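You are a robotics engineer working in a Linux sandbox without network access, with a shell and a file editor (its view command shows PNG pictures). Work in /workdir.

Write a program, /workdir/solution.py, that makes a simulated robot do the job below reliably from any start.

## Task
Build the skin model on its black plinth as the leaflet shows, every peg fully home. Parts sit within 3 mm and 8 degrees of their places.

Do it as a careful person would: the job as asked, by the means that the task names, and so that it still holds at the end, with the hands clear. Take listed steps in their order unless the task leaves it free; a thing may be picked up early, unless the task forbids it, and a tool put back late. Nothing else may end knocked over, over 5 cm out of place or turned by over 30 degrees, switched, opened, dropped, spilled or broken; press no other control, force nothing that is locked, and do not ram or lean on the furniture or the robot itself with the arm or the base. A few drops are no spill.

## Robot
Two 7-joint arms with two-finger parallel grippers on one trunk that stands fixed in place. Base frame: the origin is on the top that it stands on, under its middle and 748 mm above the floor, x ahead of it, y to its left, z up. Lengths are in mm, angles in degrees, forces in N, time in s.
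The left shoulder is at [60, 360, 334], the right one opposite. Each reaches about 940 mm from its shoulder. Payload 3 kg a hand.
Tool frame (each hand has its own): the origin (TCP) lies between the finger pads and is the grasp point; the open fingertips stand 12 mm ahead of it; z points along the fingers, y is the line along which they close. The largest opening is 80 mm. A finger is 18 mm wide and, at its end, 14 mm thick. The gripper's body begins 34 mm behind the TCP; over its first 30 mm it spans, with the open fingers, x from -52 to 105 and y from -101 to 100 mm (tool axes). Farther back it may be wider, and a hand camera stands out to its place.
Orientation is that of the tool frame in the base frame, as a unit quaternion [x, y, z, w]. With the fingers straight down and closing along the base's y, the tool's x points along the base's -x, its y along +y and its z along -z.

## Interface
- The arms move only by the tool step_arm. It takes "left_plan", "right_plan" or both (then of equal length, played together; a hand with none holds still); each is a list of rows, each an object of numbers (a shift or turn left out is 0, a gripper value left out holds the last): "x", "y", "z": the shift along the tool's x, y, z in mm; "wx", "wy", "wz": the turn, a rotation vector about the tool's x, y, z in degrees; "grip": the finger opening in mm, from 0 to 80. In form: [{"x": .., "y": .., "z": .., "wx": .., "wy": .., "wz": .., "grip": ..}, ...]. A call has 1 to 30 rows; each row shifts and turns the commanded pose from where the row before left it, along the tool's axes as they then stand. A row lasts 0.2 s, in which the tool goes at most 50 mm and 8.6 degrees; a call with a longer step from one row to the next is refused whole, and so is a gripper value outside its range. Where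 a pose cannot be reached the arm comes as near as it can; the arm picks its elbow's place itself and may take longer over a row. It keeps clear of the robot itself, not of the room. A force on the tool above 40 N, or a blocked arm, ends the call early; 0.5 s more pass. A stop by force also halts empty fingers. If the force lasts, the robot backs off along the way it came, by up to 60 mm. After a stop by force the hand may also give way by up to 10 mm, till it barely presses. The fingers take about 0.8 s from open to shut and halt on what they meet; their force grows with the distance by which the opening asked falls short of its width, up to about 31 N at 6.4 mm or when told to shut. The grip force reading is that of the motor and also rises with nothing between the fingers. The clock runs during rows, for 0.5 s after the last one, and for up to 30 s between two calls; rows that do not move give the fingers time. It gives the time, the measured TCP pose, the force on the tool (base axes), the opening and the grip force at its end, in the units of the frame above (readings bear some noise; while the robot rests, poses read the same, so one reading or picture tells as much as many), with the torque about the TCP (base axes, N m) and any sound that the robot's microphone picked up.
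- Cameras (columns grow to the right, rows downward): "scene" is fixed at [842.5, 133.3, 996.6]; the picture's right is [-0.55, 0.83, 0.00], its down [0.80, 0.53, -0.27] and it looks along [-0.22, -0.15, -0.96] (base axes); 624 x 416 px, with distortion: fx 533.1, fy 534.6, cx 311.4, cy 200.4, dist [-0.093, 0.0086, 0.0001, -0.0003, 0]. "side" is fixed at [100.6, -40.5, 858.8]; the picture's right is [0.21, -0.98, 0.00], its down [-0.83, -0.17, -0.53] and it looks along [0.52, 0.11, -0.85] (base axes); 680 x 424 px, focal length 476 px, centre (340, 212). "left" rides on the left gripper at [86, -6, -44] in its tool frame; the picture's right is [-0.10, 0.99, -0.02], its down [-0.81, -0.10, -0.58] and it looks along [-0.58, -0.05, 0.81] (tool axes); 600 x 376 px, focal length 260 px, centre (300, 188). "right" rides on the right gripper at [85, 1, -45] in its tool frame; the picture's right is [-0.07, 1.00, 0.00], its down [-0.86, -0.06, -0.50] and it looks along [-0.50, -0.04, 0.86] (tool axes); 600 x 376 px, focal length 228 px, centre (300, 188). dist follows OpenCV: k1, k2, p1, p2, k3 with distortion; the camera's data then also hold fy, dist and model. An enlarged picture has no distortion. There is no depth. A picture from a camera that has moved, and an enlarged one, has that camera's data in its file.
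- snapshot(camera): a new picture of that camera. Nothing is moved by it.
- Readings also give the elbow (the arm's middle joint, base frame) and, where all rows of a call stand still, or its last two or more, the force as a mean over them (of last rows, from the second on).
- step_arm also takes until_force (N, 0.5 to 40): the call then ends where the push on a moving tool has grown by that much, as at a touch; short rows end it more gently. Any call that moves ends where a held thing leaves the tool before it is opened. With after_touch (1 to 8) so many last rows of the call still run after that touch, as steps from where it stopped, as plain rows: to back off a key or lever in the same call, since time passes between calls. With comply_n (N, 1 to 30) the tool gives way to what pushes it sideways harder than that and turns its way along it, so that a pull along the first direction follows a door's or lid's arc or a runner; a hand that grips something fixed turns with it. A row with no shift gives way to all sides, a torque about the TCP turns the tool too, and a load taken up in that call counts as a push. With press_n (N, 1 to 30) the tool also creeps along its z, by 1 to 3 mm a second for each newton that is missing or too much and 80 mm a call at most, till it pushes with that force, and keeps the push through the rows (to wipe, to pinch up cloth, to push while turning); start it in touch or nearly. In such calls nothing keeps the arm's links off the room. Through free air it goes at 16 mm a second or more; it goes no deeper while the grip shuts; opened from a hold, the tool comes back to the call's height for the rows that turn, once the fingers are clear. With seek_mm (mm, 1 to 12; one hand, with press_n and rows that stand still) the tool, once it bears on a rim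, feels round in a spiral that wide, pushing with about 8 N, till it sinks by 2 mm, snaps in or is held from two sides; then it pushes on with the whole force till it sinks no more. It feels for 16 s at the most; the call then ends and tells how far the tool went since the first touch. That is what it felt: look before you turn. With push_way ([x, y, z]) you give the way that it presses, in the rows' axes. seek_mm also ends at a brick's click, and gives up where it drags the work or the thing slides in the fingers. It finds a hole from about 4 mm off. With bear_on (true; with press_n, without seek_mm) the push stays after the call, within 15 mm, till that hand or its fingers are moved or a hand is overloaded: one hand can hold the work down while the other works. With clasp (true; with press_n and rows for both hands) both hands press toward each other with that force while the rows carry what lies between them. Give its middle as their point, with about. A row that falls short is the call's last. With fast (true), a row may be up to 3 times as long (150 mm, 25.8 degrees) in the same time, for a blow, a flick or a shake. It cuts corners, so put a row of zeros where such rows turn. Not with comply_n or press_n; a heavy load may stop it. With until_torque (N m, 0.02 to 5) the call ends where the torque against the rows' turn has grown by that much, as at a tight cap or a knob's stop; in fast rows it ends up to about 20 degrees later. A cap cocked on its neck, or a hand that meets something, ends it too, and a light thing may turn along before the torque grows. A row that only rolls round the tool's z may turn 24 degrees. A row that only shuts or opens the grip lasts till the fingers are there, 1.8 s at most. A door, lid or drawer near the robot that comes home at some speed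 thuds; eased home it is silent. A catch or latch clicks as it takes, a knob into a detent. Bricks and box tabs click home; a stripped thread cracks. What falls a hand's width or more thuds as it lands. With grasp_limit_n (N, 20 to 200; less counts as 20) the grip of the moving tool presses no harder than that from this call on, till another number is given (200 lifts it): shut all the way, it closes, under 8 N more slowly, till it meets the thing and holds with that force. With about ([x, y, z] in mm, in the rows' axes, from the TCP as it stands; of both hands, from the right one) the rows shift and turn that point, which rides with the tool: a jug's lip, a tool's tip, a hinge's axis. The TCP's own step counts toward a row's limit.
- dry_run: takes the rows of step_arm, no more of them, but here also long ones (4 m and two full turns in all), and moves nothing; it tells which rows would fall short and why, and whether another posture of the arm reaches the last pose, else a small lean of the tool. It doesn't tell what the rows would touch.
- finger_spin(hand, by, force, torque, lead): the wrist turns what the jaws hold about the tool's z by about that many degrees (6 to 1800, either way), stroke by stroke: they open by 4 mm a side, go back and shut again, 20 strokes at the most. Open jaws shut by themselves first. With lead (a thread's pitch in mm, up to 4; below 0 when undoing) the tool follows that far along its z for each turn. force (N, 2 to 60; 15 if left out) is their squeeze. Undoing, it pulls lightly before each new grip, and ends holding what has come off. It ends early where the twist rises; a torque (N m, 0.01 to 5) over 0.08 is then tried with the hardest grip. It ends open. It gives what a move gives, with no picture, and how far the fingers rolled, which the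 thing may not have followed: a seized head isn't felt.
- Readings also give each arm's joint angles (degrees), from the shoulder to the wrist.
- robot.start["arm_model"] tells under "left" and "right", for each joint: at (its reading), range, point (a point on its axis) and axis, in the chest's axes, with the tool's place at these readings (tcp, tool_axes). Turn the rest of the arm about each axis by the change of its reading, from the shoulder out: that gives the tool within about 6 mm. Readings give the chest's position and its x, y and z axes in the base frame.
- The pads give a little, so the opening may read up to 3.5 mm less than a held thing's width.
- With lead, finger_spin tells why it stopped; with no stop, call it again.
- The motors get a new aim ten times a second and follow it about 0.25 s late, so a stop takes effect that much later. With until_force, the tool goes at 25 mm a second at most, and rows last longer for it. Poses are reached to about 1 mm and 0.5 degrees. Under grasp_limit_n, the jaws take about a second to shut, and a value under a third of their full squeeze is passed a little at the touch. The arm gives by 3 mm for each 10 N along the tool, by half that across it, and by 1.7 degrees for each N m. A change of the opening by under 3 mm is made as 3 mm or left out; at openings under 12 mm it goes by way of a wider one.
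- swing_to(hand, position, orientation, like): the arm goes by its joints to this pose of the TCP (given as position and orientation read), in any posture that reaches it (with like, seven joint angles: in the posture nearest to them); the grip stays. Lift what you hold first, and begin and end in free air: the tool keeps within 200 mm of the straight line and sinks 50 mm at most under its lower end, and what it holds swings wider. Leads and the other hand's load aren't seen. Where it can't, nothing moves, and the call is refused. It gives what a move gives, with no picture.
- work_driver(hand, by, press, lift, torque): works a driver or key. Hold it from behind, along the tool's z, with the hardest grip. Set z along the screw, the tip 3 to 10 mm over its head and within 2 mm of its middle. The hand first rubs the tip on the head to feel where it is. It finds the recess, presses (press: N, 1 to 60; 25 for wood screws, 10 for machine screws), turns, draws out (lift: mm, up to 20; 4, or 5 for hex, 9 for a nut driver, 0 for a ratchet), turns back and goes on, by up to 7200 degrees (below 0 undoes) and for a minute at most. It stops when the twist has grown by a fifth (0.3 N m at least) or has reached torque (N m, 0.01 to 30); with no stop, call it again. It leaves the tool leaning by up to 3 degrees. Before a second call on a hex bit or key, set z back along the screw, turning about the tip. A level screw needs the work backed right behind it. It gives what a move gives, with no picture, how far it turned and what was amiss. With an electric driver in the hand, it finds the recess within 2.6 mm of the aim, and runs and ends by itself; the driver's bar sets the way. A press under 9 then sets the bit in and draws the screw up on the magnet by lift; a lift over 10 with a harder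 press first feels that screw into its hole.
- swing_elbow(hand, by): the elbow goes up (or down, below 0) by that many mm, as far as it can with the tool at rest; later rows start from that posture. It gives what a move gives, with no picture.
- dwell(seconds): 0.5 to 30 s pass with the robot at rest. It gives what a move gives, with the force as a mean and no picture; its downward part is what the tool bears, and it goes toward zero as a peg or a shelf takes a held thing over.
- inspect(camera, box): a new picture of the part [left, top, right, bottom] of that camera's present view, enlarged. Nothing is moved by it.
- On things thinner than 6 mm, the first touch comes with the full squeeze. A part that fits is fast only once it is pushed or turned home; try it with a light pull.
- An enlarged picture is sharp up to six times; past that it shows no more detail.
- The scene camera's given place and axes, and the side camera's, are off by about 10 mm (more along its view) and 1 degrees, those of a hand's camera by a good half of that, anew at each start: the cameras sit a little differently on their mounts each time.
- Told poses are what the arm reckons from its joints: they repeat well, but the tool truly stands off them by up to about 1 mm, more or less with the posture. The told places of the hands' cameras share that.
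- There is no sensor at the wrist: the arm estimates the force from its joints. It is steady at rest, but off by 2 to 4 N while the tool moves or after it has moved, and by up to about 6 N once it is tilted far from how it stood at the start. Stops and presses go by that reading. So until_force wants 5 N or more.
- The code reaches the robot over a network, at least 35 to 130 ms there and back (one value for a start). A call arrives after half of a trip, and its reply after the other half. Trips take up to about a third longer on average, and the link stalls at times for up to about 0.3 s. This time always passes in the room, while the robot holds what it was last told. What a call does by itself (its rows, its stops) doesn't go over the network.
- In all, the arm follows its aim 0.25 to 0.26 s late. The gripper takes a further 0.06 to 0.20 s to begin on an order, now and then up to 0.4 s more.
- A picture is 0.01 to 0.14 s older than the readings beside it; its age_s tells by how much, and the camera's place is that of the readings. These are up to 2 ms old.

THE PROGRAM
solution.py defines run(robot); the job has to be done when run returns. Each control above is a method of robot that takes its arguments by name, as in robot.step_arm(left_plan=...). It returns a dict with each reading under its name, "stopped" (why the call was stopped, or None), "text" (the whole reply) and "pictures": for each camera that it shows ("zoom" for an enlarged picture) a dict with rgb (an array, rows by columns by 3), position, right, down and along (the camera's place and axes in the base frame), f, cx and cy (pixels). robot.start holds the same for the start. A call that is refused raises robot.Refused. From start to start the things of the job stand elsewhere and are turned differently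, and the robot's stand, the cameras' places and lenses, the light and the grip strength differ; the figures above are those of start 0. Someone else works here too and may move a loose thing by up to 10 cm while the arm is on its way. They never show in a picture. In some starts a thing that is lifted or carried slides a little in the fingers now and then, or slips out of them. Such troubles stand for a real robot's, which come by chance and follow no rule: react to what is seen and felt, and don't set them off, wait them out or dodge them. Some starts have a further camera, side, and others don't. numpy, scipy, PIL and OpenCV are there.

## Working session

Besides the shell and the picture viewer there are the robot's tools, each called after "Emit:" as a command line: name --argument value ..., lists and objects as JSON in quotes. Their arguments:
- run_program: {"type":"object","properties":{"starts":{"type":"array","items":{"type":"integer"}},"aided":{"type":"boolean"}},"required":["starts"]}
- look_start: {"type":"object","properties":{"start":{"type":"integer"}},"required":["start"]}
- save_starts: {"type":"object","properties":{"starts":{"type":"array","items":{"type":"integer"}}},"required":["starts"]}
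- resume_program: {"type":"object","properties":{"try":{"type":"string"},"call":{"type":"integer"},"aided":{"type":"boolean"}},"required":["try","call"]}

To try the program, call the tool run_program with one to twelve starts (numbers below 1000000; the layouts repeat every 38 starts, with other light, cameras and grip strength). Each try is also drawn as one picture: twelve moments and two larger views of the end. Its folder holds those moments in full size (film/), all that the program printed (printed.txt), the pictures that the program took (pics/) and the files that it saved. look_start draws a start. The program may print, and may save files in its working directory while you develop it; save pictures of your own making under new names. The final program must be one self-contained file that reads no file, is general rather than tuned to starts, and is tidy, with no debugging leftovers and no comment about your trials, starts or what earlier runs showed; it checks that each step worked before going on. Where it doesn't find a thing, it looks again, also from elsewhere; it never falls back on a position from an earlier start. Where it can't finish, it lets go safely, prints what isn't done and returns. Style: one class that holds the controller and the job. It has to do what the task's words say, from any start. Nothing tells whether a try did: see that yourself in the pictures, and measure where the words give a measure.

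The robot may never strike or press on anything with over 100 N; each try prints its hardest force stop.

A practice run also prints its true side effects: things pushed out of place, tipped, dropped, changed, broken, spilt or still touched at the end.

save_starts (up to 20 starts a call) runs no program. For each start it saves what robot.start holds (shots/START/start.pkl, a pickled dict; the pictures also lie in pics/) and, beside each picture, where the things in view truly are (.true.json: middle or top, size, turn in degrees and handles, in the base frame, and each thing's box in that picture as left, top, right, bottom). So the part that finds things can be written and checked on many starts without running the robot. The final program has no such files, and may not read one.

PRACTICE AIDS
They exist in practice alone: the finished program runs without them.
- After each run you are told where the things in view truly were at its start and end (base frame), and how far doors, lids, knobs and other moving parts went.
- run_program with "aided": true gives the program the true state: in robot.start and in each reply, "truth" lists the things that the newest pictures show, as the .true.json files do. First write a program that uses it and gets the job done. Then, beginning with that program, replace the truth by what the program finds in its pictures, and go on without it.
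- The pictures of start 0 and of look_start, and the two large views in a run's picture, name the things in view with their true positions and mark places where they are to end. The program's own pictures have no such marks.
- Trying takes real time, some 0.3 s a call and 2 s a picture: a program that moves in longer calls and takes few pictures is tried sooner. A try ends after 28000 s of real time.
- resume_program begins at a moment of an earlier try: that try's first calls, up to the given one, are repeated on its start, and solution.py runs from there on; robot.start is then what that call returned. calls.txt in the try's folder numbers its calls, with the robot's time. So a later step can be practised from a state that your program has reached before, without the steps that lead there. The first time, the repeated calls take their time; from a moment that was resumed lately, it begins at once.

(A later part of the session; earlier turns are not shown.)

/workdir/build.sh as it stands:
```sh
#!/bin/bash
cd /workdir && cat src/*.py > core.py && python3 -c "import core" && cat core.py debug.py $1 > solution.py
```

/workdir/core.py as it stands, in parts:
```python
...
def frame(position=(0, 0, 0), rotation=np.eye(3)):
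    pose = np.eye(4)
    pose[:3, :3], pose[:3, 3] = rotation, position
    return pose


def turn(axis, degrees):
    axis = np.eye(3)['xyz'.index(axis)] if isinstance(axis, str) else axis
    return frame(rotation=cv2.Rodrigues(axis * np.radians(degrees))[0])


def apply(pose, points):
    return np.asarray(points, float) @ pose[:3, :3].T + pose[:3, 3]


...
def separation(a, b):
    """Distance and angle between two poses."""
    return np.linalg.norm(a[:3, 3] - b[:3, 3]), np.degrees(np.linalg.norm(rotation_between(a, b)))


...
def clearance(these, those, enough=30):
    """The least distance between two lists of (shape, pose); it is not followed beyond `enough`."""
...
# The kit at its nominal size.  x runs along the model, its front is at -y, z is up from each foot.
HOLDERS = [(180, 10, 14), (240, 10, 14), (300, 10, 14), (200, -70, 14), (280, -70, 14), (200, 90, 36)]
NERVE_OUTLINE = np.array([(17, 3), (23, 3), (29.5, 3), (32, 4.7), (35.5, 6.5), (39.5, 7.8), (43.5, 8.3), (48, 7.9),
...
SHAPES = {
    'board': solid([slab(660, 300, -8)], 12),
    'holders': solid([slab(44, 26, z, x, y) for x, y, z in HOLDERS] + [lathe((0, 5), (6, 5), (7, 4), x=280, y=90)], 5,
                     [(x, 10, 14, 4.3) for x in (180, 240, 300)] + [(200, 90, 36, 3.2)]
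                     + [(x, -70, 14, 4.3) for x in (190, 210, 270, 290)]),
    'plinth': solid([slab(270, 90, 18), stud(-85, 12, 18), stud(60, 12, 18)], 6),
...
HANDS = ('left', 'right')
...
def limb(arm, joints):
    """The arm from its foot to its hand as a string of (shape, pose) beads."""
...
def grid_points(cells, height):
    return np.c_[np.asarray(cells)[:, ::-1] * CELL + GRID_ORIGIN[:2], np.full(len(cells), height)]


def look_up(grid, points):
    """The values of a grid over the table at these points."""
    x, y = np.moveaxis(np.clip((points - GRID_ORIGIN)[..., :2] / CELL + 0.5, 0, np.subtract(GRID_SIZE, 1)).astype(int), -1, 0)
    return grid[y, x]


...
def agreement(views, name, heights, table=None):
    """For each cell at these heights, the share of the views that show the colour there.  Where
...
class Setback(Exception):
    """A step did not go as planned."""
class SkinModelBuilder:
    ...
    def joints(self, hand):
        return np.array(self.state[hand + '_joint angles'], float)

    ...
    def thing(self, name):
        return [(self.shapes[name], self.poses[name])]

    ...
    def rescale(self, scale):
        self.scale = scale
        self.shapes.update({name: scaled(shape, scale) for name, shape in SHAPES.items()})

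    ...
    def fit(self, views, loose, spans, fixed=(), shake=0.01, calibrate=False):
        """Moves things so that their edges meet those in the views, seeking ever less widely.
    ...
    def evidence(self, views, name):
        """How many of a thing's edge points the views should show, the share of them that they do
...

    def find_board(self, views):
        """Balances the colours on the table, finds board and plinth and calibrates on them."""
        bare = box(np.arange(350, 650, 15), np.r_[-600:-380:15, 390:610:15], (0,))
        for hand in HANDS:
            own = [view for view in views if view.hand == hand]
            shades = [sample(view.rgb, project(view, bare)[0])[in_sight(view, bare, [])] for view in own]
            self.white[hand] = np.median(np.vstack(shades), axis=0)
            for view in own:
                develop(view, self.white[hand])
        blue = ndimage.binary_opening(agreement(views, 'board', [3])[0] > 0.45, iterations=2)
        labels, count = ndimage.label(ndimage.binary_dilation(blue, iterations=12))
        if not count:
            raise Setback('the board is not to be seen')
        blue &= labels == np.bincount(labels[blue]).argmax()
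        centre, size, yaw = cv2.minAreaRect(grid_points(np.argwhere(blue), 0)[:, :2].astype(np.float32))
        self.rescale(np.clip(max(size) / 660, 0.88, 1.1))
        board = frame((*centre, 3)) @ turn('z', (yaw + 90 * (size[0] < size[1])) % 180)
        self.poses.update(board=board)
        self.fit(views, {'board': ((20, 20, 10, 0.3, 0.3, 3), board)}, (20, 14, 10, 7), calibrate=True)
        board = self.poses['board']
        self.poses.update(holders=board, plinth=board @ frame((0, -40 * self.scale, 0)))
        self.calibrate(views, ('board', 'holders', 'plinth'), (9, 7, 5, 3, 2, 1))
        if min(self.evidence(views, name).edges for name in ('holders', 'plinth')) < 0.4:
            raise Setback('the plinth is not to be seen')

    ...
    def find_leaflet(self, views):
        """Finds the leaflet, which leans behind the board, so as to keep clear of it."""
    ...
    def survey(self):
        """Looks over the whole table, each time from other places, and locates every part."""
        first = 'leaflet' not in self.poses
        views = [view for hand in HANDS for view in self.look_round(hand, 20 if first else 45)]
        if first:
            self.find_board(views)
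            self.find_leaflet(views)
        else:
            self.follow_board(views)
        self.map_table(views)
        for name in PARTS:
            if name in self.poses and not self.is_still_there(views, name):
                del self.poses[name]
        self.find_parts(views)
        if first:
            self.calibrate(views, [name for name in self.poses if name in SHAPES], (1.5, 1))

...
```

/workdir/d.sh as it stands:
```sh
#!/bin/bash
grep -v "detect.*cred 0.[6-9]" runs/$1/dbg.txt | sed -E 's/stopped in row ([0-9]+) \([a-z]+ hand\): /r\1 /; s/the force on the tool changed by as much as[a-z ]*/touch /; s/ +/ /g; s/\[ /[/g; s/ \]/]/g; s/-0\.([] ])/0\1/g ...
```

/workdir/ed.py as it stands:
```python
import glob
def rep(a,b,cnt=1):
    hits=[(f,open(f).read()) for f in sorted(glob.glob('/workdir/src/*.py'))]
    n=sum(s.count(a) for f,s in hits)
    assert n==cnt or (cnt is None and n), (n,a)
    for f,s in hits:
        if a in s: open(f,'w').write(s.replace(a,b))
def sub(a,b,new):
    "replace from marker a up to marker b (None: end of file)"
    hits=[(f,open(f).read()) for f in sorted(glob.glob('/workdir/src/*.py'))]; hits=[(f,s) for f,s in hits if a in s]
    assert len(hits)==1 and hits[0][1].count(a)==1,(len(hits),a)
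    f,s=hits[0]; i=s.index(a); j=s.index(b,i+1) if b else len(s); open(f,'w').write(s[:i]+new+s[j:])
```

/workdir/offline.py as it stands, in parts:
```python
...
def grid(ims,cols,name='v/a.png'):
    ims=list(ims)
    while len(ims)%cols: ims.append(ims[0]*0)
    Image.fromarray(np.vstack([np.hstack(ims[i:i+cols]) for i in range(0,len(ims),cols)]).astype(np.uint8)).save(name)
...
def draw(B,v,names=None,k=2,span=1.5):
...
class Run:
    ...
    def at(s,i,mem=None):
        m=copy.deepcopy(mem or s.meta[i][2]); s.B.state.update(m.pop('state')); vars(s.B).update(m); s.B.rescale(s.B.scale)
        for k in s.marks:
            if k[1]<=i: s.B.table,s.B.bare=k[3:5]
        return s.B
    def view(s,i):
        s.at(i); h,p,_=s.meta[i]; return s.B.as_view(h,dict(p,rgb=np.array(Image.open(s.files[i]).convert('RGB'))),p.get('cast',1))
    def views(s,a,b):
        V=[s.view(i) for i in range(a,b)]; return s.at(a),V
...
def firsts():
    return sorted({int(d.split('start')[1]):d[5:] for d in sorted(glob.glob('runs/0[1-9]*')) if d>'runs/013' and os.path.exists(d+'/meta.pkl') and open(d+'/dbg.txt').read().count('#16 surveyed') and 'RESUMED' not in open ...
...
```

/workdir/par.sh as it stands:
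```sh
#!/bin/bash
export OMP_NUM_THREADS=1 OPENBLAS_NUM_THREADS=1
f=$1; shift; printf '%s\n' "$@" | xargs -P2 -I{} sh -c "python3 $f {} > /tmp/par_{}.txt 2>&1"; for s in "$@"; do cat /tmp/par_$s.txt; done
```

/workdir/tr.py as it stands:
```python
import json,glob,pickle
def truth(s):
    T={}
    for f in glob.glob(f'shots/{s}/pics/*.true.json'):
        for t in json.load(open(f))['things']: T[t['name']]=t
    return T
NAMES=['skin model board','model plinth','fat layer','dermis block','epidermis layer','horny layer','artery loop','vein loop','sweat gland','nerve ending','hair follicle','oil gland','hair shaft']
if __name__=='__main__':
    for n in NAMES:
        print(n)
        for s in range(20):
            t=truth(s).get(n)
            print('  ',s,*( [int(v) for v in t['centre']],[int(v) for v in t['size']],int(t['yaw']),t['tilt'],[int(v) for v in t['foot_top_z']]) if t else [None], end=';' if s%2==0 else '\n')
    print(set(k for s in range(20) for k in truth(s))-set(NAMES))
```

Emit:
run_program --starts '[24,25,26,27,38,45,50,54]'

```text
start 24: the program ran to its end; ended at 973 s after 717 calls; force stops 0; side effects: none; picture: runs/020_start24/film.png
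truly, at the start (base frame, mm): fat layer middle [471.0, -224.0, 24.0], turned 9.0 degrees; dermis block middle [462.0, -148.0, 39.0], turned 2.0 degrees; epidermis layer middle [340.0, -7.0, 19.0], turned 100.0 degrees; horny layer middle [395.0, 69.0, 15.0], turned -71.0 degrees; artery loop middle [405.0, 212.0, 41.0], turned 129.0 degrees; vein loop middle [353.0, 413.0, 33.0], turned 83.0 degrees; sweat gland middle [515.0, 274.0, 47.0], turned 145.0 degrees; nerve ending middle [517.0, 205.0, 35.0], turned 50.0 degrees; hair follicle middle [559.0, 290.0, 44.0], turned 119.0 degrees; oil gland middle [549.0, 342.0, 14.0], turned 120.0 degrees; hair shaft middle [355.0, 227.0, 53.0], turned -104.0 degrees; model plinth middle [486.0, 46.0, 20.0], turned 93.0 degrees; skin model board middle [449.0, 44.0, 21.0], turned 93.0 degrees; red lead middle [319.0, 556.0, 3.0]
truly, at the end (base frame, mm): fat layer middle [487.0, 47.0, 41.0], turned 93.0 degrees; dermis block middle [473.0, 46.0, 82.0], turned 93.0 degrees; epidermis layer middle [472.0, 46.0, 118.0], turned 93.0 degrees; horny layer middle [474.0, 9.0, 130.0], turned 93.0 degrees; artery loop middle [504.0, -42.0, 72.0], turned 93.0 degrees; vein loop middle [502.0, 5.0, 72.0], turned 93.0 degrees; sweat gland middle [497.0, 99.0, 79.0], turned 117.0 degrees; nerve ending middle [495.0, 139.0, 67.0], turned 38.0 degrees; hair follicle middle [500.0, 55.0, 76.0], turned 75.0 degrees; oil gland middle [499.0, 55.0, 91.0], turned 56.0 degrees; hair shaft middle [499.0, 55.0, 129.0], turned -117.0 degrees; yellow plug middle [393.0, -611.0, 7.0], turned -171.0 degrees; yellow lead middle [434.0, -491.0, 3.0]; black lead middle [328.0, -519.0, 4.0]; yellow plug middle [469.0, -594.0, 7.0], turned 174.0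 degrees; red lead middle [319.0, 556.0, 3.0]
Looking again, as the plinth is not to be seen.
Looking again, as the plinth is not to be seen.
Looking again, as the fat layer is no longer where it was.
The skin model is built.

start 25: the program ran to its end; ended at 889 s after 590 calls; force stops 0; side effects: none; picture: runs/020_start25/film.png
truly, at the start (base frame, mm): fat layer middle [564.0, -354.0, 25.0], turned 30.0 degrees; dermis block middle [530.0, -250.0, 41.0], turned 7.0 degrees; epidermis layer middle [419.0, -43.0, 19.0], turned -100.0 degrees; horny layer middle [391.0, 113.0, 13.0], turned 92.0 degrees; artery loop middle [586.0, 171.0, 43.0], turned -150.0 degrees; vein loop middle [466.0, 344.0, 5.0], turned -137.0 degrees; sweat gland middle [688.0, 119.0, 49.0], turned 69.0 degrees; nerve ending middle [683.0, 63.0, 37.0], turned -136.0 degrees; hair follicle middle [544.0, 315.0, 38.0], turned 26.0 degrees; oil gland middle [721.0, 336.0, 7.0], turned 80.0 degrees; hair shaft middle [453.0, 172.0, 55.0], turned 126.0 degrees; model plinth middle [583.0, -34.0, 20.0], turned 86.0 degrees; skin model board middle [543.0, -31.0, 21.0], turned 86.0 degrees; red lead middle [486.0, 458.0, 3.0]; red plug middle [497.0, 567.0, 7.0], turned -155.0 degrees; blue lead middle [420.0, 530.0, 3.0]
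truly, at the end (base frame, mm): fat layer middle [583.0, -34.0, 43.0], turned 86.0 degrees; dermis block middle [569.0, -32.0, 87.0], turned 86.0 degrees; epidermis layer middle [569.0, -32.0, 124.0], turned 86.0 degrees; horny layer middle [567.0, -71.0, 136.0], turned 86.0 degrees; artery loop middle [591.0, -128.0, 76.0], turned -94.0 degrees; vein loop middle [594.0, -79.0, 76.0], turned 86.0 degrees; sweat gland middle [601.0, 19.0, 83.0], turned 54.0 degrees; nerve ending middle [604.0, 62.0, 70.0], turned -122.0 degrees; hair follicle middle [598.0, -26.0, 80.0], turned -37.0 degrees; oil gland middle [599.0, -26.0, 95.0], turned 14.0 degrees; hair shaft middle [599.0, -26.0, 135.0], turned 141.0 degrees; blue lead middle [420.0, 530.0, 3.0]; red plug middle [458.0, 559.0, 7.0], turned -95.0 degrees; black plug middle [338.0, -580.0, 7.0], turned -105.0 degrees; yellow plug middle [378.0, -624.0, 7.0], turned 164.0 degrees; yellow lead middle [459.0, -543.0, 3.0]
The skin model is built.

start 26: the program ran to its end; ended at 1031 s after 693 calls; force stops 0; side effects: none; picture: runs/020_start26/film.png
truly, at the start (base frame, mm): fat layer middle [495.0, -338.0, 16.0], turned -35.0 degrees; dermis block middle [513.0, -240.0, 32.0], turned -18.0 degrees; epidermis layer middle [362.0, 13.0, 9.0], turned -107.0 degrees; horny layer middle [441.0, -29.0, 7.0], turned 119.0 degrees; artery loop middle [538.0, 185.0, 33.0], turned -18.0 degrees; vein loop middle [650.0, 257.0, 33.0], turned 13.0 degrees; sweat gland middle [487.0, 132.0, 40.0], turned 131.0 degrees; nerve ending middle [659.0, 51.0, 27.0], turned 165.0 degrees; hair follicle middle [502.0, 344.0, 29.0], turned -90.0 degrees; oil gland middle [457.0, 238.0, 5.0],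 turned -172.0 degrees; hair shaft middle [435.0, 182.0, 46.0], turned 87.0 degrees; model plinth middle [555.0, -21.0, 11.0], turned 87.0 degrees; red lead middle [434.0, 502.0, -7.0]; skin model board middle [515.0, -20.0, 12.0], turned 87.0 degrees; blue lead middle [345.0, 474.0, -7.0]; blue plug middle [387.0, 558.0, -3.0], turned -11.0 degrees
truly, at the end (base frame, mm): fat layer middle [555.0, -21.0, 34.0], turned 87.0 degrees; dermis block middle [541.0, -21.0, 78.0], turned 87.0 degrees; epidermis layer middle [541.0, -21.0, 115.0], turned 87.0 degrees; horny layer middle [539.0, -61.0, 128.0], turned 87.0 degrees; artery loop middle [564.0, -116.0, 67.0], turned -93.0 degrees; vein loop middle [567.0, -66.0, 67.0], turned -93.0 degrees; sweat gland middle [571.0, 33.0, 74.0], turned 135.0 degrees; nerve ending middle [574.0, 75.0, 61.0], turned 167.0 degrees; hair follicle middle [570.0, -14.0, 71.0], turned -90.0 degrees; oil gland middle [569.0, -14.0, 86.0], turned 162.0 degrees; hair shaft middle [570.0, -13.0, 127.0], turned 78.0 degrees; blue plug middle [387.0, 558.0, -3.0], turned -11.0 degrees; yellow lead middle [394.0, -535.0, -7.0]; blue plug middle [356.0, 591.0, -3.0], turned -27.0 degrees; red plug middle [416.0, 608.0, -3.0], turned -43.0 degrees; red lead middle [434.0, 502.0, -7.0]
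truly, parts that move: teal mailer left front ear turns from 90 (shut) to 0 (open) degrees: -0 at the start, -0 to -0 on the way, -0 at the end
Looking again, as the horny layer slipped out of the fingers.
Looking again, as the horny layer is no longer where it was.
The skin model is built.

start 27: the program ran to its end; ended at 949 s after 655 calls; force stops 0; side effects: none; picture: runs/020_start27/film.png
truly, at the start (base frame, mm): fat layer middle [583.0, -313.0, 23.0], turned -34.0 degrees; dermis block middle [504.0, -158.0, 40.0], turned -176.0 degrees; epidermis layer middle [393.0, -5.0, 19.0], turned -86.0 degrees; horny layer middle [447.0, -17.0, 15.0], turned -81.0 degrees; artery loop middle [516.0, 184.0, 41.0], turned -66.0 degrees; vein loop middle [310.0, 259.0, 34.0], turned -59.0 degrees; sweat gland middle [487.0, 223.0, 48.0], turned 61.0 degrees; nerve ending middle [527.0, 255.0, 36.0], turned -150.0 degrees; hair follicle middle [538.0, 377.0, 9.0], turned -161.0 degrees; oil gland middle [469.0, 403.0, 6.0], turned 89.0 degrees; model plinth middle [538.0, 21.0, 20.0], turned 96.0 degrees; skin model board middle [499.0, 17.0, 20.0], turned 96.0 degrees; skin model leaflet middle [211.0, -68.0, 132.0], turned 90.0 degrees; red lead middle [437.0, 575.0, 2.0]; red plug middle [334.0, 588.0, 6.0], turned 66.0 degrees
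truly, at the end (base frame, mm): fat layer middle [538.0, 22.0, 42.0], turned 96.0 degrees; dermis block middle [524.0, 20.0, 85.0], turned 96.0 degrees; epidermis layer middle [524.0, 20.0, 122.0], turned 96.0 degrees; horny layer middle [528.0, -18.0, 134.0], turned 96.0 degrees; artery loop middle [561.0, -69.0, 74.0], turned -84.0 degrees; vein loop middle [557.0, -21.0, 74.0], turned -84.0 degrees; sweat gland middle [546.0, 77.0, 81.0], turned 73.0 degrees; nerve ending middle [541.0, 118.0, 69.0], turned -170.0 degrees; hair follicle middle [551.0, 31.0, 78.0], turned -147.0 degrees; oil gland middle [552.0, 30.0, 94.0], turned 4.0 degrees; hair shaft middle [551.0, 31.0, 133.0], turned 85.0 degrees; yellow lead middle [426.0, -532.0, 2.0]; red lead middle [437.0, 575.0, 2.0]; red plug middle [334.0, 588.0, 6.0], turned 66.0 degrees; black plug middle [412.0, -628.0, 6.0], turned -115.0 degrees; black lead middle [324.0, -591.0, 3.0]
Looking again, as there is no way to carry the horny layer.
Looking again, as the epidermis layer is no longer where it was.
The skin model is built.

start 38: the program ran to its end; ended at 927 s after 648 calls; force stops 0; side effects: none; picture: runs/020_start38/film.png
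truly, at the start (base frame, mm): fat layer middle [555.0, -249.0, 16.0], turned 163.0 degrees; dermis block middle [516.0, -116.0, 31.0], turned -16.0 degrees; epidermis layer middle [372.0, 201.0, 8.0], turned 82.0 degrees; horny layer middle [461.0, 59.0, 7.0], turned -77.0 degrees; artery loop middle [610.0, 291.0, 33.0], turned 23.0 degrees; vein loop middle [667.0, 359.0, 33.0], turned -149.0 degrees; sweat gland middle [649.0, -1.0, 39.0], turned -53.0 degrees; nerve ending middle [663.0, 293.0, 27.0], turned 84.0 degrees; hair follicle middle [484.0, 338.0, 36.0], turned -25.0 degrees; oil gland middle [570.0, 414.0, -2.0], turned -119.0 degrees; hair shaft middle [445.0, 261.0, 45.0], turned 86.0 degrees; red lead middle [502.0, 582.0, -5.0]; blue lead middle [390.0, 566.0, -5.0]; model plinth middle [554.0, 63.0, 11.0], turned 86.0 degrees; red plug middle [536.0, 666.0, -2.0], turned 16.0 degrees; blue plug middle [424.0, 671.0, -2.0], turned -22.0 degrees
truly, at the end (base frame, mm): fat layer middle [555.0, 62.0, 33.0], turned 86.0 degrees; dermis block middle [541.0, 64.0, 75.0], turned 86.0 degrees; epidermis layer middle [541.0, 64.0, 111.0], turned 86.0 degrees; horny layer middle [539.0, 25.0, 123.0], turned 86.0 degrees; artery loop middle [561.0, -29.0, 65.0], turned -95.0 degrees; vein loop middle [565.0, 19.0, 65.0], turned 86.0 degrees; sweat gland middle [572.0, 113.0, 71.0], turned -42.0 degrees; nerve ending middle [575.0, 154.0, 59.0], turned 76.0 degrees; hair follicle middle [569.0, 69.0, 68.0], turned -41.0 degrees; oil gland middle [569.0, 69.0, 84.0], turned -138.0 degrees; hair shaft middle [569.0, 69.0, 122.0], turned 53.0 degrees; yellow plug middle [408.0, -539.0, -2.0], turned -137.0 degrees; yellow plug middle [362.0, -529.0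, -2.0], turned -149.0 degrees; blue lead middle [390.0, 566.0, -5.0]; black plug middle [297.0, -510.0, -2.0], turned -15.0 degrees; red lead middle [502.0, 582.0, -5.0]
Looking again, as the epidermis layer does not lie between the fingers.
Looking again, as the horny layer is no longer where it was.
The skin model is built.

start 45: the program ran to its end; ended at 1638 s after 1028 calls; force stops 0; side effects: none; picture: runs/020_start45/film.png
truly, at the start (base frame, mm): fat layer middle [578.0, -373.0, 22.0], turned 113.0 degrees; dermis block middle [568.0, -232.0, 39.0], turned 8.0 degrees; epidermis layer middle [400.0, 68.0, 18.0], turned 98.0 degrees; horny layer middle [478.0, -53.0, 14.0], turned 102.0 degrees; artery loop middle [661.0, 1.0, 40.0], turned 68.0 degrees; vein loop middle [462.0, 300.0, 8.0], turned -131.0 degrees; sweat gland middle [709.0, 75.0, 39.0], turned -106.0 degrees; nerve ending middle [676.0, 51.0, 35.0], turned -131.0 degrees; hair follicle middle [634.0, 272.0, 44.0], turned -114.0 degrees; oil gland middle [436.0, 281.0, 13.0], turned -175.0 degrees; hair shaft middle [445.0, 158.0, 53.0], turned 94.0 degrees; model plinth middle [587.0, -27.0, 19.0], turned 94.0 degrees; skin model leaflet middle [253.0, -111.0, 131.0], turned 99.0 degrees; skin model board middle [548.0, -30.0, 20.0], turned 94.0 degrees; red lead middle [404.0, 478.0, 1.0]; yellow lead middle [533.0, -570.0, 1.0]
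truly, at the end (base frame, mm): fat layer middle [588.0, -26.0, 41.0], turned 94.0 degrees; dermis block middle [573.0, -27.0, 84.0], turned 94.0 degrees; epidermis layer middle [574.0, -28.0, 121.0], turned 94.0 degrees; horny layer middle [577.0, -66.0, 133.0], turned 94.0 degrees; artery loop middle [609.0, -118.0, 74.0], turned 94.0 degrees; vein loop middle [604.0, -69.0, 74.0], turned 94.0 degrees; sweat gland middle [598.0, 28.0, 80.0], turned -100.0 degrees; nerve ending middle [594.0, 70.0, 68.0], turned -135.0 degrees; hair follicle middle [601.0, -17.0, 77.0], turned -153.0 degrees; oil gland middle [600.0, -17.0, 93.0], turned -141.0 degrees; hair shaft middle [601.0, -17.0, 132.0], turned 100.0 degrees; red plug middle [417.0, 586.0, 5.0], turned -53.0 degrees; red plug middle [373.0, 582.0, 5.0], turned -28.0 degrees; black lead middle [371.0, -576.0, 1.0]; blue plug middle [324.0, 534.0, 5.0], turned 108.0 degrees; red lead middle [404.0, 478.0, 1.0]
Looking again, as the vein loop slipped out of the fingers.
Looking again, as the vein loop slipped out of the fingers.
Looking again, as the fingers did not close on the vein loop.
Looking again, as the fingers did not close on the vein loop.
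The skin model is built.

start 50: the program ran to its end; ended at 1486 s after 914 calls; force stops 0; side effects: none; picture: runs/020_start50/film.png
truly, at the start (base frame, mm): fat layer middle [558.0, -441.0, 15.0], turned 35.0 degrees; dermis block middle [520.0, -295.0, 31.0], turned -12.0 degrees; epidermis layer middle [374.0, -91.0, 3.0], turned 90.0 degrees; horny layer middle [480.0, -122.0, 7.0], turned 75.0 degrees; artery loop middle [630.0, 116.0, 33.0], turned 18.0 degrees; vein loop middle [628.0, 260.0, 25.0], turned -152.0 degrees; sweat gland middle [584.0, 73.0, 39.0], turned 121.0 degrees; nerve ending middle [713.0, 106.0, 19.0], turned 6.0 degrees; hair follicle middle [427.0, 189.0, 36.0], turned 133.0 degrees; oil gland middle [559.0, 243.0, -2.0], turned 82.0 degrees; hair shaft middle [471.0, 86.0, 45.0], turned 86.0 degrees; model plinth middle [581.0, -114.0, 11.0], turned 86.0 degrees; skin model board middle [543.0, -111.0, 12.0], turned 86.0 degrees; skin model leaflet middle [227.0, -97.0, 124.0], turned 86.0 degrees; red lead middle [493.0, 434.0, -6.0]
truly, at the end (base frame, mm): fat layer middle [582.0, -113.0, 33.0], turned 86.0 degrees; dermis block middle [568.0, -112.0, 76.0], turned 86.0 degrees; epidermis layer middle [568.0, -112.0, 112.0], turned 86.0 degrees; horny layer middle [566.0, -151.0, 124.0], turned 86.0 degrees; artery loop middle [589.0, -205.0, 65.0], turned 86.0 degrees; vein loop middle [592.0, -157.0, 65.0], turned 86.0 degrees; sweat gland middle [599.0, -61.0, 72.0], turned 102.0 degrees; nerve ending middle [602.0, -21.0, 60.0], turned 2.0 degrees; hair follicle middle [596.0, -107.0, 69.0], turned 63.0 degrees; oil gland middle [596.0, -106.0, 84.0], turned -89.0 degrees; hair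 shaft middle [596.0, -107.0, 123.0], turned 53.0 degrees; blue plug middle [414.0, 546.0, -2.0], turned -166.0 degrees; blue plug middle [342.0, 531.0, -2.0], turned -168.0 degrees; yellow lead middle [409.0, -582.0, -6.0]; red plug middle [470.0, 551.0, -2.0], turned -16.0 degrees; blue lead middle [381.0, 434.0, -6.0]
Looking again, as the epidermis layer slipped out of the fingers.
Looking again, as the horny layer is no longer where it was.
Looking again, as the horny layer slipped out of the fingers.
Looking again, as the horny layer slipped out of the fingers.
Looking again, as the oil gland slipped out of the fingers.
Looking again, as the oil gland does not lie between the fingers.
The skin model is built.

start 54: the program ran to its end; ended at 834 s after 604 calls; force stops 0; side effects: none; picture: runs/020_start54/film.png
truly, at the start (base frame, mm): fat layer middle [537.0, -274.0, 18.0], turned -14.0 degrees; dermis block middle [534.0, -152.0, 34.0], turned -4.0 degrees; epidermis layer middle [404.0, 35.0, 12.0], turned -89.0 degrees; horny layer middle [494.0, 87.0, 8.0], turned 95.0 degrees; artery loop middle [396.0, 348.0, 35.0], turned -7.0 degrees; vein loop middle [687.0, -27.0, 35.0], turned 64.0 degrees; sweat gland middle [473.0, 220.0, 42.0], turned 90.0 degrees; nerve ending middle [634.0, 256.0, 29.0], turned 46.0 degrees; hair follicle middle [542.0, 425.0, 31.0], turned 64.0 degrees; oil gland middle [652.0, 338.0, 7.0], turned -8.0 degrees; hair shaft middle [444.0, 266.0, 47.0], turned -59.0 degrees; model plinth middle [579.0, 44.0, 13.0], turned 91.0 degrees; skin model board middle [539.0, 43.0, 14.0], turned 91.0 degrees; red lead middle [424.0, 528.0, -5.0]; blue lead middle [379.0, 578.0, -3.0]; red plug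 middle [446.0, 624.0, -2.0], turned -4.0 degrees
truly, at the end (base frame, mm): fat layer middle [579.0, 44.0, 36.0], turned 91.0 degrees; dermis block middle [565.0, 44.0, 80.0], turned 91.0 degrees; epidermis layer middle [565.0, 45.0, 117.0], turned 92.0 degrees; horny layer middle [566.0, 4.0, 130.0], turned 92.0 degrees; artery loop middle [596.0, -50.0, 69.0], turned -89.0 degrees; vein loop middle [594.0, 0.0, 69.0], turned 91.0 degrees; sweat gland middle [592.0, 100.0, 76.0], turned 58.0 degrees; nerve ending middle [590.0, 143.0, 63.0], turned 24.0 degrees; hair follicle middle [593.0, 53.0, 73.0], turned -7.0 degrees; oil gland middle [593.0, 53.0, 89.0], turned -83.0 degrees; hair shaft middle [593.0, 53.0, 129.0], turned -62.0 degrees; yellow plug middle [438.0, -537.0, -2.0], turned 177.0 degrees; blue lead middle [379.0, 578.0, -3.0]; black plug middle [367.0, -576.0, -2.0], turned -112.0 degrees; red lead middle [424.0, 528.0, -5.0]; black plug middle [347.0, -582.0, -2.0], turned -4.0 degrees
Looking again, as the oil gland slipped out of the fingers.
The skin model is built.
```

```bash
cd /workdir; cat > a.py <<'EOF'
from offline import *
R=Run('020_start24'); ims=[]
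for a in (0,16,32):
    B,V=R.views(a,a+16); B=R.at(a); fit=B.fit
    def f(v,loose,*k,**kk):
        print('  before',list(loose),B.poses['board'][:3,3],np.degrees(np.arctan2(*B.poses['board'][1::-1,0])).round(1),round(B.scale,3)); fit(v,loose,*k,**kk)
    B.fit=f
    try: B.find_board(V)
    except K.Setback as e: print(e)
    del B.fit
    print(B.scale,[(n,B.poses[n][:3,3],round(B.evidence(V,n).edges,2)) for n in ('board','holders','plinth')],[K.separation(K.UPRIGHT,B.mount_error[h]) for h in K.HANDS])
    if a==0:
        ims+=[draw(B,V[j],['board','holders','plinth'],1) for j in (4,5,13)]
        ims.append(cv2.resize(np.uint8(K.agreement(V,'board',[3])[0].T*255),(600,376))[...,None].repeat(3,2))
grid(ims,2)
EOF
python3 a.py; ./d.sh 020_start45 | grep -A14 "PLAN vein" | grep -v "still" | head -90
```

```text
  before ['board'] [443.69  82.43   3.  ] 93.0 0.88
  before ['board', 'holders', 'plinth'] [457.45  73.08  11.47] 92.6 0.857
the plinth is not to be seen
0.8542423213104986 [('board', array([457.81,  74.26,  13.77]), np.float64(0.43)), ('holders', array([451.99,  71.77,  11.36]), np.float64(0.23)), ('plinth', array([487.99,  70.46,   9.56]), np.float64(0.21))] [(np.float64(13.206376369306602), np.float64(1.9564584198532302)), (np.float64(12.634958398300991), np.float64(1.0694529949415523))]
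  before ['board'] [445.19  76.13   3.  ] 92.9 0.88
  before ['board', 'holders', 'plinth'] [457.27  69.62  17.26] 92.8 0.866
the plinth is not to be seen
0.8688274713062643 [('board', array([457.21,  68.6 ,  16.4 ]), np.float64(0.44)), ('holders', array([450.44,  66.73,  15.93]), np.float64(0.27)), ('plinth', array([488.36,  68.54,  15.98]), np.float64(0.26))] [(np.float64(25.560249286252635), np.float64(4.28584464472592)), (np.float64(18.588290397236985), np.float64(1.7507083669325363))]
  before ['board'] [446.56  53.91   3.  ] 93.3 0.946
  before ['board', 'holders', 'plinth'] [448.42  44.83   6.24] 92.9 0.935
0.9353532427417596 [('board', array([448.11,  45.07,   6.95]), np.float64(0.71)), ('holders', array([447.55,  45.99,   7.12]), np.float64(0.67)), ('plinth', array([485.37,  47.22,   6.17]), np.float64(0.67))] [(np.float64(12.647828866825702), np.float64(1.156412754457905)), (np.float64(8.013552447990797), np.float64(0.223215424765207))]
#16 PLAN vein->table lR c5.6 x0 z10 p90 o47/47 [462.2 299.6 8.4]
#17 close [0 .5 -.2 1.2 .1 0] .87
#19 close [-.1 -1 -.2 -1.4 0 0] .83
#20 grasp 30.5 31.3 ev .74 182
#20 stop left r10 touch [498.3 348.6 12] [-1.4 -2.8 .2]
#21 close [1 .2 .6 1.4 -.1 -.1] .86
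#21 PLAN horny->table l c0.5 x0 z14 p0 o43/43 [477.2 -53.4 14.5]
#22 close [-.5 .1 -.1 0 .7 0] .96
#24 close [-.2 -.6 -.9 -1.1 0 0] .85
#25 grasp 26.6 27.4 ev .80 88
#25 stop left r13 touch [597.4 404.4 11.9] [-2.7 -1.4 -.9]
#26 close [.3 .4 -.1 0 .2 -.1] .96
#26 PLAN fat->plinth r c2.3 x0 z21 p25 o73/73 [576.6 -372.7 22.3]
#27 close [.1 -.5 0 -.4 0 0] .98
#29 close [-.2 0 -.2 0 0 0] .95
--
#38 PLAN vein->fat l c8.4 x0 z52 p70 o42/42 [490.8 371.7 4]
#39 close [.2 .9 .8 1.6 0 -.3] .95
#41 close [-.1 -.5 -.2 -.6 -.1 -.1] .87
#41 stop left r7 touch [486.2 389.9 13.3] [-1.9 -.6 -1.2]
#42 grasp 22.8 26.4 ev .74 90
#42 stop left r28 the held thing left the tool; the commanded [506 -12.5 92.3] [-.9 -1.6 -1.6]
#42 SETBACK the vein loop slipped out of the fingers [506 -12 92] [400 -540 330]
#42 survey
#58 surveyed; missing [] next 'vein'
#58 PUSH vein left [520 8 25.2] [0 0 -1] [-31.7 22.7 0]
#59 survey
#75 surveyed; missing [] next 'vein'
#75 PUSH vein left [481.9 26.6 21.7] [.4 .2 -.9] [-12.4 24 0]
#76 stop left r4 touch [481.7 26.7 20.9] [-2.6 -.7 -2]
--
#92 PLAN vein->table lR c4.6 x0 z35 p90 o42/42 [501.6 77 11.3]
#93 close [.2 .4 -.1 1 0 0] .87
#95 close [-.1 .5 -.1 -.3 .1 -.1] .89
#95 stop left r8 touch [501.9 76.8 19] [-2.1 -.7 -2.2]
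#96 grasp 24.0 26.0 ev .86 198
#96 stop left r15 the held thing left the tool; the commanded [486.2 250.5 70.5] [-3 -1.5 -2]
#96 SETBACK the vein loop slipped out of the fingers [486 250 70] [400 -540 330]
#96 survey
#112 surveyed; missing [] next 'vein'
#112 PUSH vein left [500.6 156.3 29.1] [-.4 0 -.9] [-9.6 127.6 0]
#113 survey
#129 surveyed; missing [] next 'vein'
#129 PLAN vein->fat l c17.7 x-2 z52 p90 o34/42 [496.4 323 5.5]
#130 close [.2 -1 .2 -1.2 -.3 .5] .86
#132 close [-.3 .5 .2 -.3 -.1 -.1] .83
#132 stop left r7 touch [507.9 337.9 15.7] [-2.3 -1.5 -2.1]
#133 SETBACK the fingers did not close on the vein loop
#133 grasp .0 26.4 ev .84 105
#133 survey
#149 surveyed; missing [] next 'vein'
#149 PLAN vein->fat l c19.8 x-2 z52 p90 o34/42 [505.8 317.5 5.6]
#150 close [.1 -1.2 -.4 -1.5 -.3 .4] .85
#152 close [-.2 .1 0 .3 .1 .1] .95
#152 stop left r6 touch [519.9 327.6 16.1] [-1.4 -2.9 -1.4]
#153 SETBACK the fingers did not close on the vein loop
#153 grasp .0 26.4 ev .81 111
#153 survey
#169 surveyed; missing [] next 'vein'
#169 PUSH vein left [466.6 297.3 17.5] [.2 -.4 -.9] [49 20.2 0]
#170 survey
#186 surveyed; missing [] next 'vein'
#186 PLAN vein->fat l c20.3 x-0 z52 p90 o42/42 [549.2 329 3.5]
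#187 close [-.3 -1.3 -.2 -1.8 -.1 .3] .87
#189 close [0 .8 .2 .4 0 .2] .96
#189 stop left r9 touch [565.7 335.3 10.8] [-1.8 -1.8 -3]
#190 grasp 23.0 26.4 ev .74 99
#190 watch [650.5 -242.3 187.1] gap 22.8
#192 meas [-.7 .5 -1.1 .8 .5 -1] seat [-1.2 0 27.8 1.2 .5 -1.1] .74
#194 meas [0 -.1 0 -.3 .2 -.7] seat [0 -.8 17.6 -.4 0 -.4] .74
#194 stop left r4 touch [596.7 -70.4 103.5] [-1.8 -3.3 -1.6]
#196 meas [-.2 -.9 .1 -.2 .2 -4.4] seat [-.7 -2.2 12.1 -.8 .6 -4.7] .85
#198 meas [.6 .1 -.4 .5 -.5 -.9] seat [0 -1.3 25 .2 0 -5.6] .90
#199 watch [715.4 -39.9 243] gap 22.8
#201 meas [.2 0 -.2 -.1 -.3 -.4] seat [.1 -.4 18.3 -.2 -.3 -.2] .86
#201 feel None
#201 stop left r9 touch [595.6 -71.9 91.9] [-1.6 -1.9 -1.9]
```

View /workdir/v/a.png

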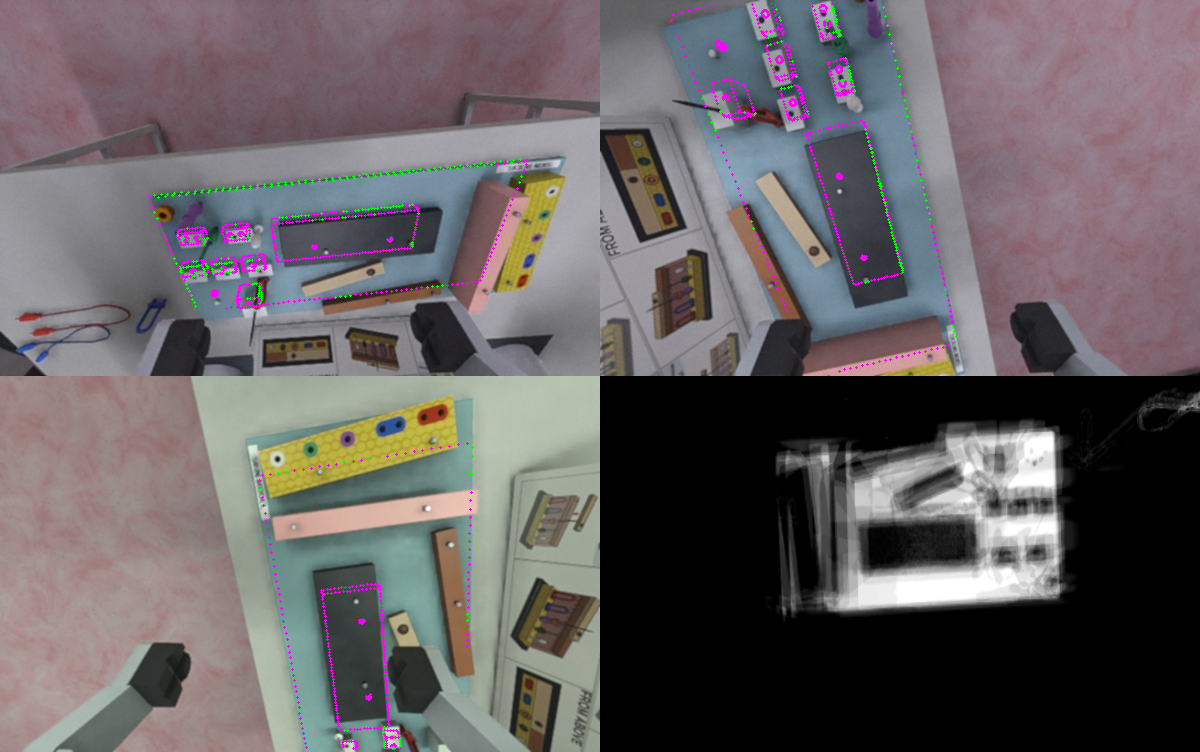

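```bash
cd /workdir && cat > a.py <<'EOF'
from ed import *
sub("        blue = ndimage.binary_opening(agreement(views, 'board', [3])","        self.poses.update(board=board)","""        board, scale = self.guess_board(views)
        self.rescale(scale)
""")
rep('''    def find_board(self, views):
''','''    def guess_board(self, views):
        """The rough pose and scale of the blue board with the dark plinth on it."""
        blue, dark = agreement(views, 'board', [3])[0], agreement(views, 'plinth', [18])[0]
        patch = ndimage.binary_opening(blue > 0.45, iterations=2)
        labels, count = ndimage.label(ndimage.binary_dilation(patch, iterations=12))
        if not count:
            raise Setback('the board is not to be seen')
        patch &= labels == np.bincount(labels[patch]).argmax()
        centre, size, yaw = cv2.minAreaRect(grid_points(np.argwhere(patch), 0)[:, :2].astype(np.float32))
        spots = self.rng.uniform(SHAPES['board'].low, SHAPES['board'].high, (20000, 3))
        on_plinth = (abs(spots - PLINTH_PLACE) < SHAPES['plinth'].high).all(1)

        def pose(guess):
            return frame((*guess[:2], 3)) @ turn('z', guess[2])

        def merit(guess):
            points = apply(pose(guess), spots * guess[3])
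            return np.where(on_plinth, 2 * look_up(dark, points) - 0.5, look_up(blue, points) - 0.25).sum() * guess[3] ** 2

        best = np.array([*centre, (yaw + 90 * (size[0] < size[1])) % 180, 0.96])
        for step in np.geomspace(25, 1, 300):
            best = max(best, best + self.rng.normal(size=4) * step * (1, 1, 0.1, 0.002), key=merit)
        return pose(best), best[3]

    def find_board(self, views):
''')
rep("plinth=board @ frame((0, -40 * self.scale, 0)))","plinth=board @ frame(PLINTH_PLACE * self.scale))")
rep("HOLDERS = [(180","PLINTH_PLACE = np.array([0, -40, 0])    # on the board, as are the holders\nHOLDERS = [(180")
rep("""        first = 'leaflet' not in self.poses
""","""        first = 'leaflet' not in self.poses
        if first:
            self.poses, self.mount_error = {}, {hand: np.eye(4) for hand in HANDS}
""")
EOF
python3 a.py && ./build.sh; cat > t7.py <<'EOF'
from offline import *
F=[d for s,d in firsts()]+['020_start24']
for d in F[int(sys.argv[1])::2]:
    R=Run(d); B,V=R.views(0,16); B=R.at(0); g=B.guess_board; G=[]
    B.guess_board=lambda v:(G.append(g(v)),G[-1])[1]
    try: B.find_board(V); B.find_leaflet(V)
    except K.Setback as e: print(e)
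    p=B.poses['board']; print(d[4:],(G[0][0]-p)[:3,3].round(),round(K.separation(G[0][0],p)[1],1),round(G[0][1]-B.scale,3),[float(round(B.evidence(V,n).edges,2)) for n in ('board','holders','plinth')],flush=True)
EOF
time ./par.sh t7.py 0 1
```

```text
start0 [0. 1. 4.] 0.6 0.025 [0.72, 0.83, 0.69]
start2 [-3.  1. -1.] 0.1 0.009 [0.86, 0.87, 0.72]
start4 [-1. -3.  1.] 0.2 0.014 [0.81, 0.86, 0.71]
start6 [-3. -5.  1.] 0.2 0.016 [0.75, 0.78, 0.68]
start8 [-4.  1. -2.] 0.6 0.02 [0.73, 0.76, 0.7]
start10 [ 3. -0.  4.] 0.5 0.007 [0.75, 0.81, 0.73]
start12 [0. 2. 5.] 1.0 0.01 [0.81, 0.77, 0.7]
start14 [-2. -2. -1.] 0.5 0.034 [0.78, 0.84, 0.7]
start16 [-1.  3.  4.] 0.3 0.008 [0.68, 0.85, 0.71]
start18 [-1. -0. -5.] 0.5 0.018 [0.76, 0.81, 0.67]
start20 [ 2. -2.  5.] 0.4 0.015 [0.76, 0.83, 0.71]
start22 [-1.  1. -0.] 0.1 0.016 [0.79, 0.85, 0.71]
start25 [-3. -0. -4.] 0.5 0.025 [0.76, 0.84, 0.7]
start27 [-1. -1. -3.] 0.1 0.005 [0.84, 0.86, 0.73]
start45 [ 1. -1. -3.] 0.2 0.027 [0.78, 0.89, 0.73]
start54 [-1. -3.  4.] 0.1 0.033 [0.64, 0.83, 0.68]
start1 [-5.  0.  2.] 0.3 0.008 [0.73, 0.83, 0.74]
start3 [ 4. -2.  2.] 0.2 0.002 [0.7, 0.78, 0.7]
start5 [-1. -3.  1.] 0.7 0.031 [0.81, 0.78, 0.69]
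start7 [-0. -2. -2.] 0.8 0.015 [0.77, 0.87, 0.73]
start9 [ 1.  1. -1.] 0.6 0.015 [0.81, 0.89, 0.73]
start11 [-4. -1. -2.] 0.5 0.025 [0.76, 0.8, 0.7]
start13 [-3. -2. -5.] 0.3 0.024 [0.74, 0.8, 0.68]
start15 [-2. -3.  5.] 0.7 0.005 [0.76, 0.86, 0.73]
start17 [-0.  1.  0.] 0.8 0.015 [0.75, 0.81, 0.73]
start19 [ 1. -1. -4.] 0.4 0.025 [0.82, 0.77, 0.7]
start21 [-1. -2.  1.] 0.4 0.01 [0.75, 0.86, 0.75]
start23 [-2.  3.  5.] 0.2 0.008 [0.75, 0.85, 0.74]
start26 [-2.  2.  6.] 0.4 0.001 [0.74, 0.77, 0.72]
start38 [-1.  0.  5.] 0.3 0.012 [0.72, 0.76, 0.72]
start50 [-2.  3.  5.] 0.4 0.064 [0.83, 0.86, 0.75]
start24 [-1. -1. -4.] 0.3 0.028 [0.75, 0.72, 0.69]
real	1m22.435s
user	2m40.991s
sys	0m1.244s
```

```bash
cd /workdir && cat > a.py <<'EOF'
from ed import *
rep("2 * look_up(dark, points) - 0.5, look_up(blue, points) - 0.25)","2 * look_up(dark, points) - 0.8, look_up(blue, points) - 0.35)")
EOF
python3 a.py && ./build.sh; ./par.sh t7.py 0 1 | awk '{printf "%s %s %s | ", $1, $(NF-3), $NF} END{print ""}'; for x in "27 no.way" "38 between" "50 between"; do set -- $x; ./d.sh 020_start$1 | uniq | grep -B7 -A9 "$2" | grep -v "still.*True"; echo; done
```

```text
start0 0.001 0.69] | start2 -0.007 0.72] | start4 -0.004 0.71] | start6 0.004 0.68] | start8 0.01 0.7] | start10 -0.003 0.73] | start12 -0.0 0.7] | start14 0.022 0.7] | start16 -0.007 0.71] | start18 0.01 0.67] | start20 0.004 0.71] | start22 0.008 0.71] | start25 0.006 0.7] | start27 -0.003 0.73] | start45 0.002 0.73] | start54 0.024 0.68] | start1 -0.009 0.74] | start3 -0.006 0.7] | start5 0.008 0.69] | start7 0.001 0.73] | start9 0.002 0.73] | start11 -0.002 0.69] | start13 0.01 0.67] | start15 -0.019 0.73] | start17 0.007 0.73] | start19 0.017 0.7] | start21 0.007 0.75] | start23 -0.013 0.74] | start26 -0.009 0.72] | start38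 -0.0 0.72] | start50 0.054 0.75] | start24 0.014 0.68] | 
#0 survey
#16 surveyed; missing [] next 'fat'
#16 PLAN horny->table l c4.1 x0 z17 p12 o43/43 [447.2 -17.1 14.8]
#17 close [-.8 1.2 0 0 -1.1 -.1] .95
#19 close [.1 .2 -.2 .8 .7 0] .91
#20 grasp 26.7 27.2 ev .91 97
#20 route refused
#20 SETBACK there is no way to carry the horny layer
#20 stop left r14 touch [448.3 -15.4 23.1] [0 .5 1.9]
#20 survey
#36 surveyed; missing [] next 'fat'
#36 PLAN horny->table l c5.1 x-35 z14 p0 o35/43 [448 -16.5 14.7]
#37 close [.3 .4 -.2 0 -.3 -.1] .91
#39 close [.1 .5 -.2 1.3 -.2 0] .89
#40 grasp 26.7 27.2 ev .91 54
#40 stop left r14 touch [368.7 449.5 12.4] [-2 .3 7.1]
#41 close [-.4 .5 .3 0 -.5 .4] .90

#0 survey
#16 surveyed; missing [] next 'fat'
#16 PLAN epidermis->table r c7.4 x-9 z29 p12 o23/23 [371.6 200.7 7.4]
#17 close [.4 0 .1 -.1 0 .1] .94
#19 close [0 .2 -.5 0 0 0] .90
#19 stop right r7 the arm was blocked (forearm on something ou [366.4 192.6 23.6] [-.4 .8 .9]
#20 SETBACK the epidermis layer does not lie between the fingers
#20 survey
#36 still epidermis False .22
#36 surveyed; missing [] next 'fat'
#36 PLAN epidermis->table l c6.7 x-9 z29 p12 o23/23 [350.5 199.2 2.7]
#37 close [.2 .1 -.2 -1.6 .2 .2] .91
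#39 close [0 .1 -.2 .3 0 0] .85
#39 stop left r6 touch [350.7 190 20.9] [0 1.7 -1.8]
#40 grasp 6.2 7.4 ev .76 195
#40 stop left r13 touch [404 442.7 21.6] [1.6 -.4 -2.3]

#181 stop left r4 the held thing left the tool; the commanded p [521.7 203.2 40.7] [.3 .4 -1.1]
#181 SETBACK the oil gland slipped out of the fingers [522 203 41] [400 -540 330]
#181 survey
#197 surveyed; missing [] next 'oil'
#197 PLAN oil->follicle r c1.5 x0 z14 p0 o40/40 [563.1 220 -1.9]
#198 close [.1 .1 .1 -.4 -.5 -.6] .67
#200 close [.2 -.1 -.4 -.3 -.4 -.2] .83
#201 SETBACK the oil gland does not lie between the fingers
#201 survey
#217 surveyed; missing [] next 'oil'
#217 PLAN oil->follicle l c1.6 x0 z14 p0 o40/40 [562.8 220.1 -1.8]
#218 close [.2 .1 .1 .2 -.5 -.2] .71
#220 close [.1 -.2 -.6 -.5 -.2 -.2] .76
#221 grasp 23.0 23.9 ev .85 81
#221 watch [719.7 -329.4 210.8] gap 23.0
#223 meas [-.4 .4 -1.1 -.3 .8 0] seat [.6 1 46.5 -.9 1.4 .1] .79
#225 meas [-.8 -.2 .9 -.2 .3 0] seat [-.1 .2 36.1 -.3 .4 .1] .84
```

```bash
cd /workdir && grep -h -c "blocked" runs/01[6-9]_*/dbg.txt runs/020_*/dbg.txt | tr '\n' ' '; grep "blocked" runs/01[6-9]_*/dbg.txt runs/020_*/dbg.txt | cut -c1-200; grep -n -i "blocked" runs/020_start38/calls.txt | cut -c1-400; cat > a.py <<'EOF'
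from offline import *
R=Run('020_start38'); B=R.at(19); h='right'; print(B.joints(h),B.poses['leaflet'],B.state['right_elbow'])
for i,b in enumerate(K.limb(B.arms[h],B.joints(h))):
    print(i,b[1][:3,3],{n:round(K.clearance([b],B.thing(n))) for n in B.poses if K.clearance([b],B.thing(n))<30},round(K.clearance([b],K.limb(B.arms['left'],B.joints('left')),100)))
ims=[draw(B,R.view(i),['leaflet','epidermis'],1) for i in (18,19)]
V=[R.view(i) for i in (6,26)]; B=R.at(19); ims+=[draw(B,v,['leaflet','epidermis'],1) for v in V]
grid(ims,2)
EOF
python3 a.py
```

```text
0 0 0 0 0 0 0 0 0 0 0 0 0 0 0 0 0 0 0 0 0 0 1 0 0 0 0 0 0 0 0 0 0 0 1 0 0 0 runs/019_start12/dbg.txt:1884  924 #180    stop right stopped in row 4 (right hand): the arm was blocked (hand on something outsi [481.1 168.  147. ] [-0.4 -4.2  0.4]
runs/020_start38/dbg.txt: 648   97 #19    stop right stopped in row 7 (right hand): the arm was blocked (forearm on something ou [366.4 192.6  23.6] [-0.4  0.8  0.9]
[ 59.8  40.8   1.1 109.9  -2.8  24.9 -94.9] [[  0.99   0.14   0.   314.44]
 [ -0.14   0.99   0.    25.22]
 [  0.     0.     1.    -9.08]
 [  0.     0.     0.     1.  ]] [194.0, -126.9, 518.9]
0 [  60.07 -359.89    0.  ] {'table': -28} 100
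1 [  60.07 -359.89  111.3 ] {} 100
2 [  60.07 -359.89  222.6 ] {} 100
3 [  60.07 -359.89  333.9 ] {} 100
4 [  93.53 -301.55  380.23] {} 100
5 [ 127.   -243.22  426.57] {} 100
6 [ 160.46 -184.88  472.9 ] {} 100
7 [ 193.92 -126.54  519.24] {} 100
8 [214.61 -88.5  470.16] {} 100
9 [235.31 -50.45 421.08] {} 100
10 [256.   -12.41 372.  ] {} 100
11 [276.69  25.64 322.92] {} 100
12 [297.39  63.69 273.83] {} 100
13 [318.08 101.73 224.75] {} 100
14 [357.76 180.1  230.49] {} 100
15 [207.14  60.93 322.03] {'leaflet': 28} 100
16 [248.53 137.03 223.87] {'leaflet': -3} 100
```

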